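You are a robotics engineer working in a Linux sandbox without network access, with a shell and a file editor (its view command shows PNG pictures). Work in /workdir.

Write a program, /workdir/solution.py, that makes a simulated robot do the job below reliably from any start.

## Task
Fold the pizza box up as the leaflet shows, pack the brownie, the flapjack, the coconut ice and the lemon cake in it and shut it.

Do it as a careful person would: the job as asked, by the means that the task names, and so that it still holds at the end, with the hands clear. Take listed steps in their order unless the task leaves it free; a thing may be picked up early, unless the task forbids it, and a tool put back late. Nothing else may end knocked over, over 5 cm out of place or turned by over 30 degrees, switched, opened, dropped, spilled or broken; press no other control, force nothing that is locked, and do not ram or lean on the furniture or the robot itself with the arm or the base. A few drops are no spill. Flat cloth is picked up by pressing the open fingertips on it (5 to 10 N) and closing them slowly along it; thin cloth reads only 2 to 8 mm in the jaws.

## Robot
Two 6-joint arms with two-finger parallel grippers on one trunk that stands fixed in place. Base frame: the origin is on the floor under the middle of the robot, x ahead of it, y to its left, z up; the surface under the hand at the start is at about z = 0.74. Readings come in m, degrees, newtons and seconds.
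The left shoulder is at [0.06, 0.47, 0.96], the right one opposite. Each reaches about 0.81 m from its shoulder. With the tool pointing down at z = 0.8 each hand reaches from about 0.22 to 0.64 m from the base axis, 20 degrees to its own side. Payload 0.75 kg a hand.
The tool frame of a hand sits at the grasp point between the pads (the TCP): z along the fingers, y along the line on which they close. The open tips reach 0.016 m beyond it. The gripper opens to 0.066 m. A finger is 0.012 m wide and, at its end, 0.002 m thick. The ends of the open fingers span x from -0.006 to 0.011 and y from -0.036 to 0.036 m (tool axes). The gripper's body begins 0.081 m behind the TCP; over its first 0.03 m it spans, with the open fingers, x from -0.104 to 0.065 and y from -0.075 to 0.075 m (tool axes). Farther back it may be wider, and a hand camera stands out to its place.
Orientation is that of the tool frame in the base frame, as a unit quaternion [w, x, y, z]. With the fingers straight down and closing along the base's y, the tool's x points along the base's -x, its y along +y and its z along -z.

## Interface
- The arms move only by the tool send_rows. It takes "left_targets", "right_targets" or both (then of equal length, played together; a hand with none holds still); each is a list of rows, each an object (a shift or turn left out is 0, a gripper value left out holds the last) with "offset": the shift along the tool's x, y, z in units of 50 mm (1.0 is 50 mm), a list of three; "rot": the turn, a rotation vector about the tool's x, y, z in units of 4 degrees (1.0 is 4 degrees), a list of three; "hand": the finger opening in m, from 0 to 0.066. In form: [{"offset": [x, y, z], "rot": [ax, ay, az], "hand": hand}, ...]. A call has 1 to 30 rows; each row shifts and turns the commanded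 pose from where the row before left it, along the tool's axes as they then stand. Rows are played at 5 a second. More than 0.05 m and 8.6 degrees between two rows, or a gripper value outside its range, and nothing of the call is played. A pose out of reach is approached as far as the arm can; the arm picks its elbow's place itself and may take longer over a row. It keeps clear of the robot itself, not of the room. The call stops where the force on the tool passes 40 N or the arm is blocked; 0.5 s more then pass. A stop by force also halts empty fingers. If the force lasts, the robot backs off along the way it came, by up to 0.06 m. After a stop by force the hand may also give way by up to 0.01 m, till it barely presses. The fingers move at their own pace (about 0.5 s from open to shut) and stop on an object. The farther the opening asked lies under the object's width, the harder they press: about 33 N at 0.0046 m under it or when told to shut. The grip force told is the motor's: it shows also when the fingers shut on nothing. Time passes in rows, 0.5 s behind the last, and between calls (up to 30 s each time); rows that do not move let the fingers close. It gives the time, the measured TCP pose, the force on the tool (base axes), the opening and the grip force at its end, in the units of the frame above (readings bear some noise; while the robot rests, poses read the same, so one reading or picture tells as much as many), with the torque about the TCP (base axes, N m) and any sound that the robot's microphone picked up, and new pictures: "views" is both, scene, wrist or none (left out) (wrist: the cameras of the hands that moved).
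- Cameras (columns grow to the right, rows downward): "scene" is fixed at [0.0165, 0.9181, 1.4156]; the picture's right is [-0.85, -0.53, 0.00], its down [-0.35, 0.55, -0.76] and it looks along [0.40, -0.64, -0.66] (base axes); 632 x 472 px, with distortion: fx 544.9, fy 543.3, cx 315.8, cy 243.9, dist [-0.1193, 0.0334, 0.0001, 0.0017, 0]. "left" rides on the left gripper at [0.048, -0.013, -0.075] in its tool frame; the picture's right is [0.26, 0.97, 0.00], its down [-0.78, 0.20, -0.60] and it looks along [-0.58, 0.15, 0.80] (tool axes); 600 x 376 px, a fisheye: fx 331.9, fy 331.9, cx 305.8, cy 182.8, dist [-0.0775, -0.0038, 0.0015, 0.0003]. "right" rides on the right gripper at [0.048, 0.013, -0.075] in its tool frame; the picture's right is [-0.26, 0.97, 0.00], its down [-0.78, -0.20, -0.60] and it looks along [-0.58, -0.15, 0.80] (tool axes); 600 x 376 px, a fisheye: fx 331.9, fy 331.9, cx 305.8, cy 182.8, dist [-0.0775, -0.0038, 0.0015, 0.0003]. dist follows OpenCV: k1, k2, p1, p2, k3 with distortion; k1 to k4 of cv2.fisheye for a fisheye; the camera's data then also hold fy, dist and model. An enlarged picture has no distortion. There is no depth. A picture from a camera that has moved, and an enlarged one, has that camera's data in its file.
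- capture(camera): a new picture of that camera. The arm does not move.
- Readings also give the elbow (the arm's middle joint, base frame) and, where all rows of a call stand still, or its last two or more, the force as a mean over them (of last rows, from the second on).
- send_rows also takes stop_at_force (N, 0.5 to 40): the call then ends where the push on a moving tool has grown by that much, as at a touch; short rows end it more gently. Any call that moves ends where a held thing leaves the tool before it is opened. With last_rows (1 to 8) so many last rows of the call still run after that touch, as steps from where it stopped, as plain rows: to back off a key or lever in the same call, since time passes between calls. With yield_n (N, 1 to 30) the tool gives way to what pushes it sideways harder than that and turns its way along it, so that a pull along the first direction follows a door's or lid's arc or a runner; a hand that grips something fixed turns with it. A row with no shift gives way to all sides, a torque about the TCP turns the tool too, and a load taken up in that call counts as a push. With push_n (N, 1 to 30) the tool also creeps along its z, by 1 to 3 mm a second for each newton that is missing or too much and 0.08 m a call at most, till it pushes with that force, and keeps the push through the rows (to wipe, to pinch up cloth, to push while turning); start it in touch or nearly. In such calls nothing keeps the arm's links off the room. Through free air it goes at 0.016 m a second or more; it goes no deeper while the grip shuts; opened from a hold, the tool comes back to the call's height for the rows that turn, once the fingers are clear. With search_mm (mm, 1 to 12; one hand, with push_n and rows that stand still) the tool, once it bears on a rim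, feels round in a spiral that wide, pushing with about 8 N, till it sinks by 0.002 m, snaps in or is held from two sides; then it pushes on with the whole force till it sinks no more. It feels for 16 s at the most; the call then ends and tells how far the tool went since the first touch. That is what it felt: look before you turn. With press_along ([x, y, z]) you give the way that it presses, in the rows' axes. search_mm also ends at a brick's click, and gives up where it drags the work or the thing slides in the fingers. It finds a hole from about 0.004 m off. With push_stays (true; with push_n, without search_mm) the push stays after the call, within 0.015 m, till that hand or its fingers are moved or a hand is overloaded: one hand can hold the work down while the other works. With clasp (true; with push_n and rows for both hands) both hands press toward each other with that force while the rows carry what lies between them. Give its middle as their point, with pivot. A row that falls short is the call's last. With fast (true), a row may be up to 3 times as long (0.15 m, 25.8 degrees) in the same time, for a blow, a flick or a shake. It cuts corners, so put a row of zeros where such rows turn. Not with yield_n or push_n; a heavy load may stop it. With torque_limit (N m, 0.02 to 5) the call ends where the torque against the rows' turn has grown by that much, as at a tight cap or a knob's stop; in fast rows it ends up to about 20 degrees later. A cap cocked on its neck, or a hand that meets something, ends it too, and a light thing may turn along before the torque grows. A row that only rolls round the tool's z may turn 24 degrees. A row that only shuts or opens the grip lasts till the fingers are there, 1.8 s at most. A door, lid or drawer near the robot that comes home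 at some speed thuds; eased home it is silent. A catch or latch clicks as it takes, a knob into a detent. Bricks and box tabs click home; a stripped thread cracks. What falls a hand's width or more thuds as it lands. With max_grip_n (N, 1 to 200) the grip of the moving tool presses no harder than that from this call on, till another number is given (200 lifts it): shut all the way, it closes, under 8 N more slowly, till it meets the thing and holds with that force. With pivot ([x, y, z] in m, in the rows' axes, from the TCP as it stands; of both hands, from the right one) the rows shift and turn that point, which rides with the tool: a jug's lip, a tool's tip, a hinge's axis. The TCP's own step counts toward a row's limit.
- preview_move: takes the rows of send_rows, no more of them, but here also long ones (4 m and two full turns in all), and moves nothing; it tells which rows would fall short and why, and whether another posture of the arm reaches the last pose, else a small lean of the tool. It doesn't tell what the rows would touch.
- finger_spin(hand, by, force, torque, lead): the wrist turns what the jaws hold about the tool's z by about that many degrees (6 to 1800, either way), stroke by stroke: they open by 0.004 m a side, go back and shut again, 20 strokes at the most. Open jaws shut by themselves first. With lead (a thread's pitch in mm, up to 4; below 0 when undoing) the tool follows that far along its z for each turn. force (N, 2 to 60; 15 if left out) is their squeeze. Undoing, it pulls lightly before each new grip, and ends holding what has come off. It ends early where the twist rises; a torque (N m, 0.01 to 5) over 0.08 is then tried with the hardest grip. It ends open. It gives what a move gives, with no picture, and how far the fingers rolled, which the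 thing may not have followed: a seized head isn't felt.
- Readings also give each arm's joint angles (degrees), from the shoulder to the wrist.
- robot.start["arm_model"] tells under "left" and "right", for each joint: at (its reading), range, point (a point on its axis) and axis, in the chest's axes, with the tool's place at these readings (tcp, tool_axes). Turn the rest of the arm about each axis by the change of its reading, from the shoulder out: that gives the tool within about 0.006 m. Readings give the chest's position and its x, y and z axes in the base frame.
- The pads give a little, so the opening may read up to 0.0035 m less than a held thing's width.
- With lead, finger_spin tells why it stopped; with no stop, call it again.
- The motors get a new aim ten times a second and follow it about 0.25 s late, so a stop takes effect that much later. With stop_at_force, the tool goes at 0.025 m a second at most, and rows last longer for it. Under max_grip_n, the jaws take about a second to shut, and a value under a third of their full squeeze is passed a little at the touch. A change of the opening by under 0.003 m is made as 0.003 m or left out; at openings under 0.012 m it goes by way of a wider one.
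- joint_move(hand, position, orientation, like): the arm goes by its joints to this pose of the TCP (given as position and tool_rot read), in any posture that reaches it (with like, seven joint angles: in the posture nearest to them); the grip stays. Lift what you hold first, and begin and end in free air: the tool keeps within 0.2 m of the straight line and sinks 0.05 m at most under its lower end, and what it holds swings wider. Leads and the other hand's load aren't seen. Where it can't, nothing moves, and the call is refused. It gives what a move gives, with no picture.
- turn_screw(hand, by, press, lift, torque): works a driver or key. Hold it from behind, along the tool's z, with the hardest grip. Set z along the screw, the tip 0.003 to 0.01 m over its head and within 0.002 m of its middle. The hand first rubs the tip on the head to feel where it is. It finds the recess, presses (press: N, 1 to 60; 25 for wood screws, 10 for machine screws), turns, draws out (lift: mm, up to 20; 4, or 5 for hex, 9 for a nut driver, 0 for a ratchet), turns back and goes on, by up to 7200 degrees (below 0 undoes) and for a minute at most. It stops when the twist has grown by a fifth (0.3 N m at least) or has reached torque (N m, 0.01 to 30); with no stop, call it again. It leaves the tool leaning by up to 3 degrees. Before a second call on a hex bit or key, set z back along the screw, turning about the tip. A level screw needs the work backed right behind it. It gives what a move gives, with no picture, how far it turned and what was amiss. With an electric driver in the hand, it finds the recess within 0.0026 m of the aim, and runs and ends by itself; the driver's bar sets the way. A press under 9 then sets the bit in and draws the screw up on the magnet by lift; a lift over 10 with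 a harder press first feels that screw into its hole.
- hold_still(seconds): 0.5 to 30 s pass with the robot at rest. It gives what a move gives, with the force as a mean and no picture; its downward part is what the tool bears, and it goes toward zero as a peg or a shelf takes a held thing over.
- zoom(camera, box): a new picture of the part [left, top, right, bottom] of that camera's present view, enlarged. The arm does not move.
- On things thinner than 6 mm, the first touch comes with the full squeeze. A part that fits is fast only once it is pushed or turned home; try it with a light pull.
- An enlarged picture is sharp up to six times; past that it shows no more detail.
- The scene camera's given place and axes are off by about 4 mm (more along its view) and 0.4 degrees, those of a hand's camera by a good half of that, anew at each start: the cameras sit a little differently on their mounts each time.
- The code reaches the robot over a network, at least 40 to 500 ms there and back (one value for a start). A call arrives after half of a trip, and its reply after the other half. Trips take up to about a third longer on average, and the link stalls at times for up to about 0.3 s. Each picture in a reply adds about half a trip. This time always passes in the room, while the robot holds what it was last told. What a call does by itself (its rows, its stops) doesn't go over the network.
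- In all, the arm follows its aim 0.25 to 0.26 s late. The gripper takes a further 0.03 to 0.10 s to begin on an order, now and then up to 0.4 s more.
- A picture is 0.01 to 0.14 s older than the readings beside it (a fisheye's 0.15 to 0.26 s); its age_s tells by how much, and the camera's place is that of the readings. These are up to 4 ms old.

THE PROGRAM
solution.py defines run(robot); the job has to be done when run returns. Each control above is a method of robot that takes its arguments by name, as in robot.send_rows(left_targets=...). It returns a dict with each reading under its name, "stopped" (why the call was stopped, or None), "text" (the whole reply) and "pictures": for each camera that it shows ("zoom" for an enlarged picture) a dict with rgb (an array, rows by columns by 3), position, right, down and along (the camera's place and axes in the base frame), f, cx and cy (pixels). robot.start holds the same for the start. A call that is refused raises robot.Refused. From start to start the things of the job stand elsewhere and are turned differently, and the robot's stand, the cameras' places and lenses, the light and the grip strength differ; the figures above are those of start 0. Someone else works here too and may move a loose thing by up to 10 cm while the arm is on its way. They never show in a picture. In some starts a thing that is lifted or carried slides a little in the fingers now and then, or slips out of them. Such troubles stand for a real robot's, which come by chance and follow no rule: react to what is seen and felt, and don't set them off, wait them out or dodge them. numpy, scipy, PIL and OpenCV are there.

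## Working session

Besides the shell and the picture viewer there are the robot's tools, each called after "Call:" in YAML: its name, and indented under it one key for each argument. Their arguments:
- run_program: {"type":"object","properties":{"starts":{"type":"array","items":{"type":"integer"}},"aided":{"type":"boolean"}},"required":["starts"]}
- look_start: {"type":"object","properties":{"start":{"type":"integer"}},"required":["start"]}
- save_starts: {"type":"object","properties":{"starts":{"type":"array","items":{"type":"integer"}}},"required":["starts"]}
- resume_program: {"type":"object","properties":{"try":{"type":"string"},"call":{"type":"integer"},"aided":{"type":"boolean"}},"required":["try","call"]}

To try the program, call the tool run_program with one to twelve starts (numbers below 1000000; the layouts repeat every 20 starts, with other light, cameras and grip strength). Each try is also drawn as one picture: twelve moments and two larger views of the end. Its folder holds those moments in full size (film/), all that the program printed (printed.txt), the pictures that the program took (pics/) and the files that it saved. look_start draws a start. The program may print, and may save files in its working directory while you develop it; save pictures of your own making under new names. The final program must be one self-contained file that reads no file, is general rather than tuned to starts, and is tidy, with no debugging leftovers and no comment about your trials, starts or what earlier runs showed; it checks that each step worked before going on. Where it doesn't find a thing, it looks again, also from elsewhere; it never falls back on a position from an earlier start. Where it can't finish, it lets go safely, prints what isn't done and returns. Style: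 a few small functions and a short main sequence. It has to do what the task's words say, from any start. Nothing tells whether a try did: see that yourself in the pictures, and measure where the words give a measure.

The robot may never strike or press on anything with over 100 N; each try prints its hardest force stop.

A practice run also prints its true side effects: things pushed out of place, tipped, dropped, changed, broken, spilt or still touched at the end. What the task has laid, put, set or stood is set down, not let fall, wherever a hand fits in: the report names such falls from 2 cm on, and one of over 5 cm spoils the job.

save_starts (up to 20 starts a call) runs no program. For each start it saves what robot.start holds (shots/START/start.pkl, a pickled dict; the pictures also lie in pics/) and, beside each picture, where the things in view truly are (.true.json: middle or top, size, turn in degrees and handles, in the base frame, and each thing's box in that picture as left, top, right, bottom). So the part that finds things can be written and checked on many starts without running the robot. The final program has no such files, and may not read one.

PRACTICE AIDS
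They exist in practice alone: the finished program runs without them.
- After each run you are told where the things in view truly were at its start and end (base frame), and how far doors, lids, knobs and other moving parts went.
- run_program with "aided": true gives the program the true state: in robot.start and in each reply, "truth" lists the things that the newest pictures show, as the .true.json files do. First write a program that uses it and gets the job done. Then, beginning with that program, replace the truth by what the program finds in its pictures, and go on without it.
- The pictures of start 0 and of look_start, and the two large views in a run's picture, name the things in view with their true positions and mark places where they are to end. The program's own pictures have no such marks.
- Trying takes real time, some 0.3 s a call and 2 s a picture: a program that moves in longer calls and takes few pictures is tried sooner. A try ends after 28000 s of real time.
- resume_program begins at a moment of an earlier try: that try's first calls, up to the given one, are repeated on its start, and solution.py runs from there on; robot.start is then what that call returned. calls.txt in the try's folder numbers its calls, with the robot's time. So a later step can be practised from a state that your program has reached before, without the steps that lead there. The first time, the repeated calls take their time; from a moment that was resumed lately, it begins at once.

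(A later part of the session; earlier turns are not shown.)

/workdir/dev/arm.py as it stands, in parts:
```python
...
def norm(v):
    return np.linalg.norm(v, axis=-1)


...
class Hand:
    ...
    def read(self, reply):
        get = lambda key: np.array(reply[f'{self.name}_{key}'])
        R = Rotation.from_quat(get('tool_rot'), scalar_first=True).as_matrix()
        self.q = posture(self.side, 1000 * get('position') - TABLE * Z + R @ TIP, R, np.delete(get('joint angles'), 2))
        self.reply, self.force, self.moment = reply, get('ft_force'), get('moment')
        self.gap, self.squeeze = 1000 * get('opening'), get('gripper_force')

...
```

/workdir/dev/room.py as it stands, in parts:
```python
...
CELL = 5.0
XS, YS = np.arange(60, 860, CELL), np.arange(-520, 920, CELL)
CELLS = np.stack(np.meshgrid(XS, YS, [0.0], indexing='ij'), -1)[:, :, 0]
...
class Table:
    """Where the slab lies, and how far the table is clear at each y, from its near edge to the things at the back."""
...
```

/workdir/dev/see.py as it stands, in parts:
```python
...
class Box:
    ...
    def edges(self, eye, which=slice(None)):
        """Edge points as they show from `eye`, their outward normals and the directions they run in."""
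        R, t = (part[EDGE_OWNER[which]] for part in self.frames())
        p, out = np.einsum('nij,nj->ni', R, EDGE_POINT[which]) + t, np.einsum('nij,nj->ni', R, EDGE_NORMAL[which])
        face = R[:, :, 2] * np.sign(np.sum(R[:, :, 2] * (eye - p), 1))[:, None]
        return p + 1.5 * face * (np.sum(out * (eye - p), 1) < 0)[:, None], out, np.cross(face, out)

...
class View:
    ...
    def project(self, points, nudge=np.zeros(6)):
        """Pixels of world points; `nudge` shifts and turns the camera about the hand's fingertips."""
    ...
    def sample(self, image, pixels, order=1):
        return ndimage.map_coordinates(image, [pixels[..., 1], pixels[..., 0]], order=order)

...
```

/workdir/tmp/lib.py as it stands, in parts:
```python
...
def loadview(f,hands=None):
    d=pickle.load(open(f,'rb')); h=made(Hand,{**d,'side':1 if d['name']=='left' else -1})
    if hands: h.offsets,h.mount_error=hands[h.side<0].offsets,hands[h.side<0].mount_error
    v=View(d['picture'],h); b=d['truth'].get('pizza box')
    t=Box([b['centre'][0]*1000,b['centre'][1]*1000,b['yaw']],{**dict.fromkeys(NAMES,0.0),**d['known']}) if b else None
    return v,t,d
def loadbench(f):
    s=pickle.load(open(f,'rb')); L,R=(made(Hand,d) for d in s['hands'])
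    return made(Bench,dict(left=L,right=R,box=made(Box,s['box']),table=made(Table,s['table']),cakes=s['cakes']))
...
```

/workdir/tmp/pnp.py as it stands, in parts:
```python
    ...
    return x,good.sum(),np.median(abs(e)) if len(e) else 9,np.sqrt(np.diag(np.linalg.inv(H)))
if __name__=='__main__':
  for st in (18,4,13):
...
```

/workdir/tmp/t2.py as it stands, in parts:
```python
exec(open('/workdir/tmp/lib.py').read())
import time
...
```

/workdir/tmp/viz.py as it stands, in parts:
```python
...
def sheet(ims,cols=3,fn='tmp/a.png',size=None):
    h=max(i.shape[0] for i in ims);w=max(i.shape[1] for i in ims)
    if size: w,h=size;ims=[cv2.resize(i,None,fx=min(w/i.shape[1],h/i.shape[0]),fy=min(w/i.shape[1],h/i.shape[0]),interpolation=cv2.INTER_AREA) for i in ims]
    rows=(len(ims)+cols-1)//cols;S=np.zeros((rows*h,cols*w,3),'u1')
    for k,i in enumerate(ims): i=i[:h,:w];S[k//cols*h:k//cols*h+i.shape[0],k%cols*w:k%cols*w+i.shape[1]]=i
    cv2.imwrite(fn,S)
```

```bash
cd /workdir; cat > tmp/map.py <<'EOF'
exec(open('/workdir/tmp/lib.py').read())
def draw(b,views=None,boxes=(),tag=''):
    t=b.table; S=2
    im=np.full((len(XS),len(YS),3),128,'u1')
    if views:
        acc=np.zeros((len(XS),len(YS),3));w=np.zeros((len(XS),len(YS)))
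        for v in views:
            px=v.project(CELLS); c=np.stack([v.sample(v.rgb[...,k],px) for k in (2,1,0)],-1); wm=v.sample(v.warmth,px,0)
            k=(c.sum(-1)>150)*(norm(CELLS-v.eye)<3*v.eye[2])*np.where(wm<-0.09,30,1)/norm(CELLS-v.eye)**2; acc+=c*k[...,None]; w+=k
        im=(acc/(w[...,None]+1e-12)).astype('u1')
    im=cv2.resize(im,None,fx=S,fy=S,interpolation=cv2.INTER_NEAREST)
    P=lambda x,y:(int((y-YS[0])/CELL*S+1),int((x-XS[0])/CELL*S+1))
    for y,n,f in zip(YS,t.near,t.far): cv2.circle(im,P(n,y),1,(0,255,0),-1); cv2.circle(im,P(f,y),1,(0,0,255),-1)
    for i,j in zip(*np.nonzero((t.slab<0)&(t.slab>-8))): cv2.circle(im,P(XS[i],YS[j]),1,(255,0,255),-1)
    for bx,col in boxes:
        for p in bx.edges(Z)[0]: cv2.circle(im,P(*p[:2]),0,col,-1)
    cv2.line(im,P(175,-500),P(175,900),(0,255,255),1)
    im=im[::-1,::-1].copy(); cv2.putText(im,tag,(5,25),0,.9,(0,255,0),2); return im
if __name__=='__main__':
    ims=[]
    for n in sys.argv[2:]:
        d=f'/workdir/runs/{sys.argv[1]}_start{n}'; b=loadbench(d+'/ck_survey.pkl')
        V=[loadview(f,(b.left,b.right))[0] for f in sorted(glob.glob(d+'/view*'))[:19]]
        b.table=Table(V,b.box,b.cakes.values())
        ims.append(draw(b,V,[(b.box,(0,0,0))],n))
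    sheet(ims,3)
EOF
python3 tmp/map.py 059 0 2 3 7 8 12 16 19
```

```text
(no output)
```

View /workdir/tmp/a.png

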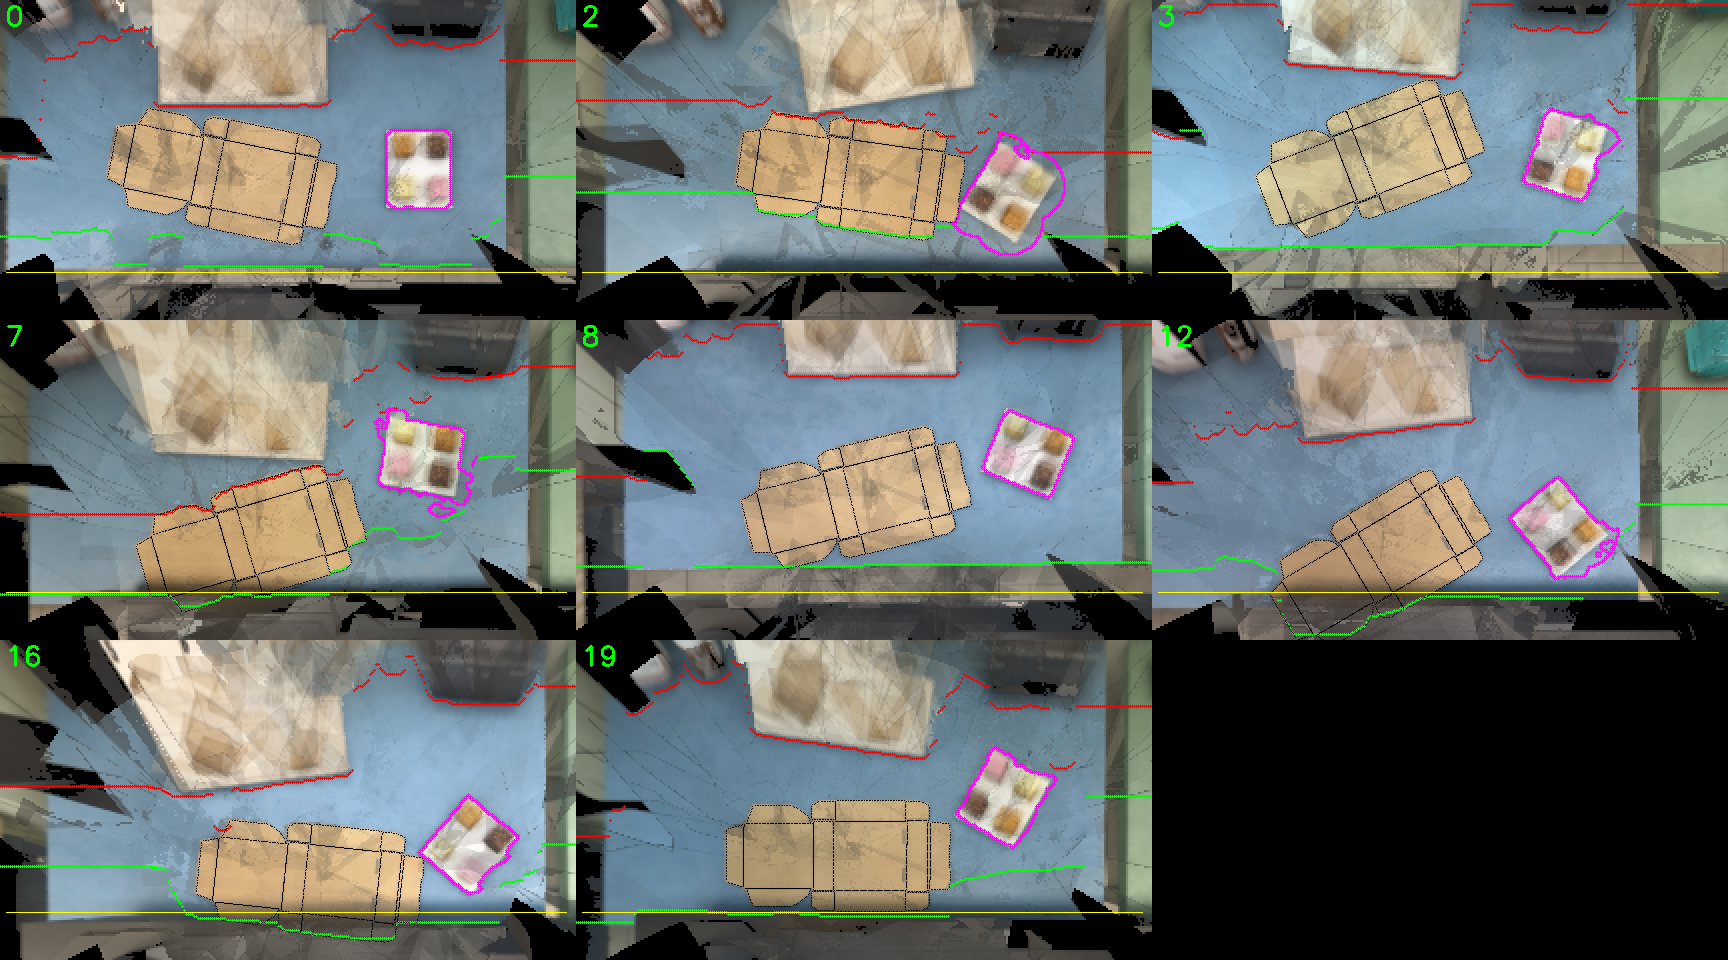

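```bash
cd /workdir && ls . dev && wc -l dev/*.py && cat mk.sh sum.sh lg.sh
```

```text
.:
__pycache__
cache
dev
lg.sh
mk.sh
pics
runs
shots
show.py
solution.py
start0
sum.sh
tmp

dev:
arm.py
cal.py
dbg.py
e1.py
e_id.py
e_loc.py
e_run.py
lid.py
main.py
old
ops.py
pack.py
resume.txt
room.py
see.py
v3
  272 dev/arm.py
   68 dev/cal.py
  126 dev/dbg.py
    4 dev/e1.py
   19 dev/e_id.py
    7 dev/e_loc.py
   16 dev/e_run.py
  116 dev/lid.py
   37 dev/main.py
  287 dev/ops.py
   50 dev/pack.py
  159 dev/room.py
  212 dev/see.py
 1373 total
#!/bin/bash
# mk.sh [extra dev files]: the program, plus e.g. "dbg e1"
cd /workdir; out=""; for f in arm see cal room ops lid pack main "$@"; do out="$out dev/$f.py"; done; cat $out > solution.py; python3 -m py_compile solution.py; date
#!/usr/bin/env python3
"""sum.sh [starts...] (env R run, S first stage regex, V=1 verbose): compact summary of a run's logs"""
import sys,re,os,glob
run=os.environ.get('R') or sorted(os.listdir('/workdir/runs'))[-1][:3]
for d in sorted(glob.glob(f'/workdir/runs/{run}_start*'),key=lambda d:int(d.split('start')[1])):
    n=d.split('start')[1]
    if sys.argv[1:] and n not in sys.argv[1:]: continue
    out,old,on,place=f'\n#{n}',{},not os.environ.get('S'),None
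    for l in open(d+'/log.txt'):
        l=l.strip(); add=''
        if l.startswith('---'):
            if os.environ.get('S') and re.search(os.environ['S'],l): on=True
            if os.environ.get('E') and re.search(os.environ['E'],l): on=False
            add='\n '+l[4:].replace('fold_','')+':'
        elif l.startswith('--'): add=' |'
        elif l.startswith(('seen','UNSEEN')):
            m=re.search(r'(\d+) \[(.*?)\] e(\S+) n(\S+) ?(.*)',l); p=[int(x) for x in m[2].split(',')]; e=[int(x) for x in m[3].split(',')]
            if l[0]=='U': add+=f' UNSEEN{m[1]}({m[4]})'
            if not place or max(abs(a-b) for a,b in zip(p,place))>12: add+=f' [{m[2]}]'
            place=p
            if max(abs(e[0]),abs(e[1]),2*abs(e[2]))>4 and l[0]=='s': add+=f' e{m[3]}'
            for k,v,err in re.findall(r'(\w+)=(-?\d+)(?:\((\S+)\))?',m[5]):
                v,err=int(v),int(err or 0); o=old.get(k,(0,0))
                if abs(v-o[0])>(2 if v<10 else 6) or abs(err)>7 and abs(err-o[1])>5: add+=f' {k}={v}'+(f'({err:+})' if err else ''); old[k]=v,err
        elif l.startswith('STOP '): add=' STOP'+(re.findall(r'at (\d+) N',l) or ['slip'])[0]
        elif l.startswith('STOPPED'): add=' NOREACH' if 'reach' in l else ''
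        elif l.startswith('REACH'): add=' GUARD'+l.split()[1]
        elif l.startswith('HEARD'): add=' '+re.search(r'heard: ([^\'"]*)',l)[1]
        elif l.startswith('reached'): add=' r'+l.split()[1]
        elif l.startswith('room'): w=l.split(); add=f' room{w[1]},{w[2]}' if min(int(w[1]),int(w[2]))<2 else ''
        elif l.startswith('carry'): add=' >'
        elif l.startswith('CKPT'): add=' @'+l.split()[2]
        elif l.startswith('cal place'): add=' '+l[10:]
        elif l.startswith(('TROUBLE','MOVED','REFUSED','cake','File','Error')): add=' '+l[:150]
        if on or l.startswith('TROUBLE'): out+=add
    print(out,end='')
print()
#!/bin/bash
# lg.sh [start] : log of the newest run (env N,F,W,G=grep pattern,R=run)
n=${R:-$(ls /workdir/runs | tail -1 | cut -c1-3)}
for d in /workdir/runs/${n}_start${1:-*}; do echo "== $d"; sed 's/stopped (\(left\|right\) hand): the held thing left.*/SLIP/' $d/log.txt | grep -E -e "${G:-.}" | cut -c1-${W:-170} | tail -n +${F:-1} | head -${N:-80}; done
```

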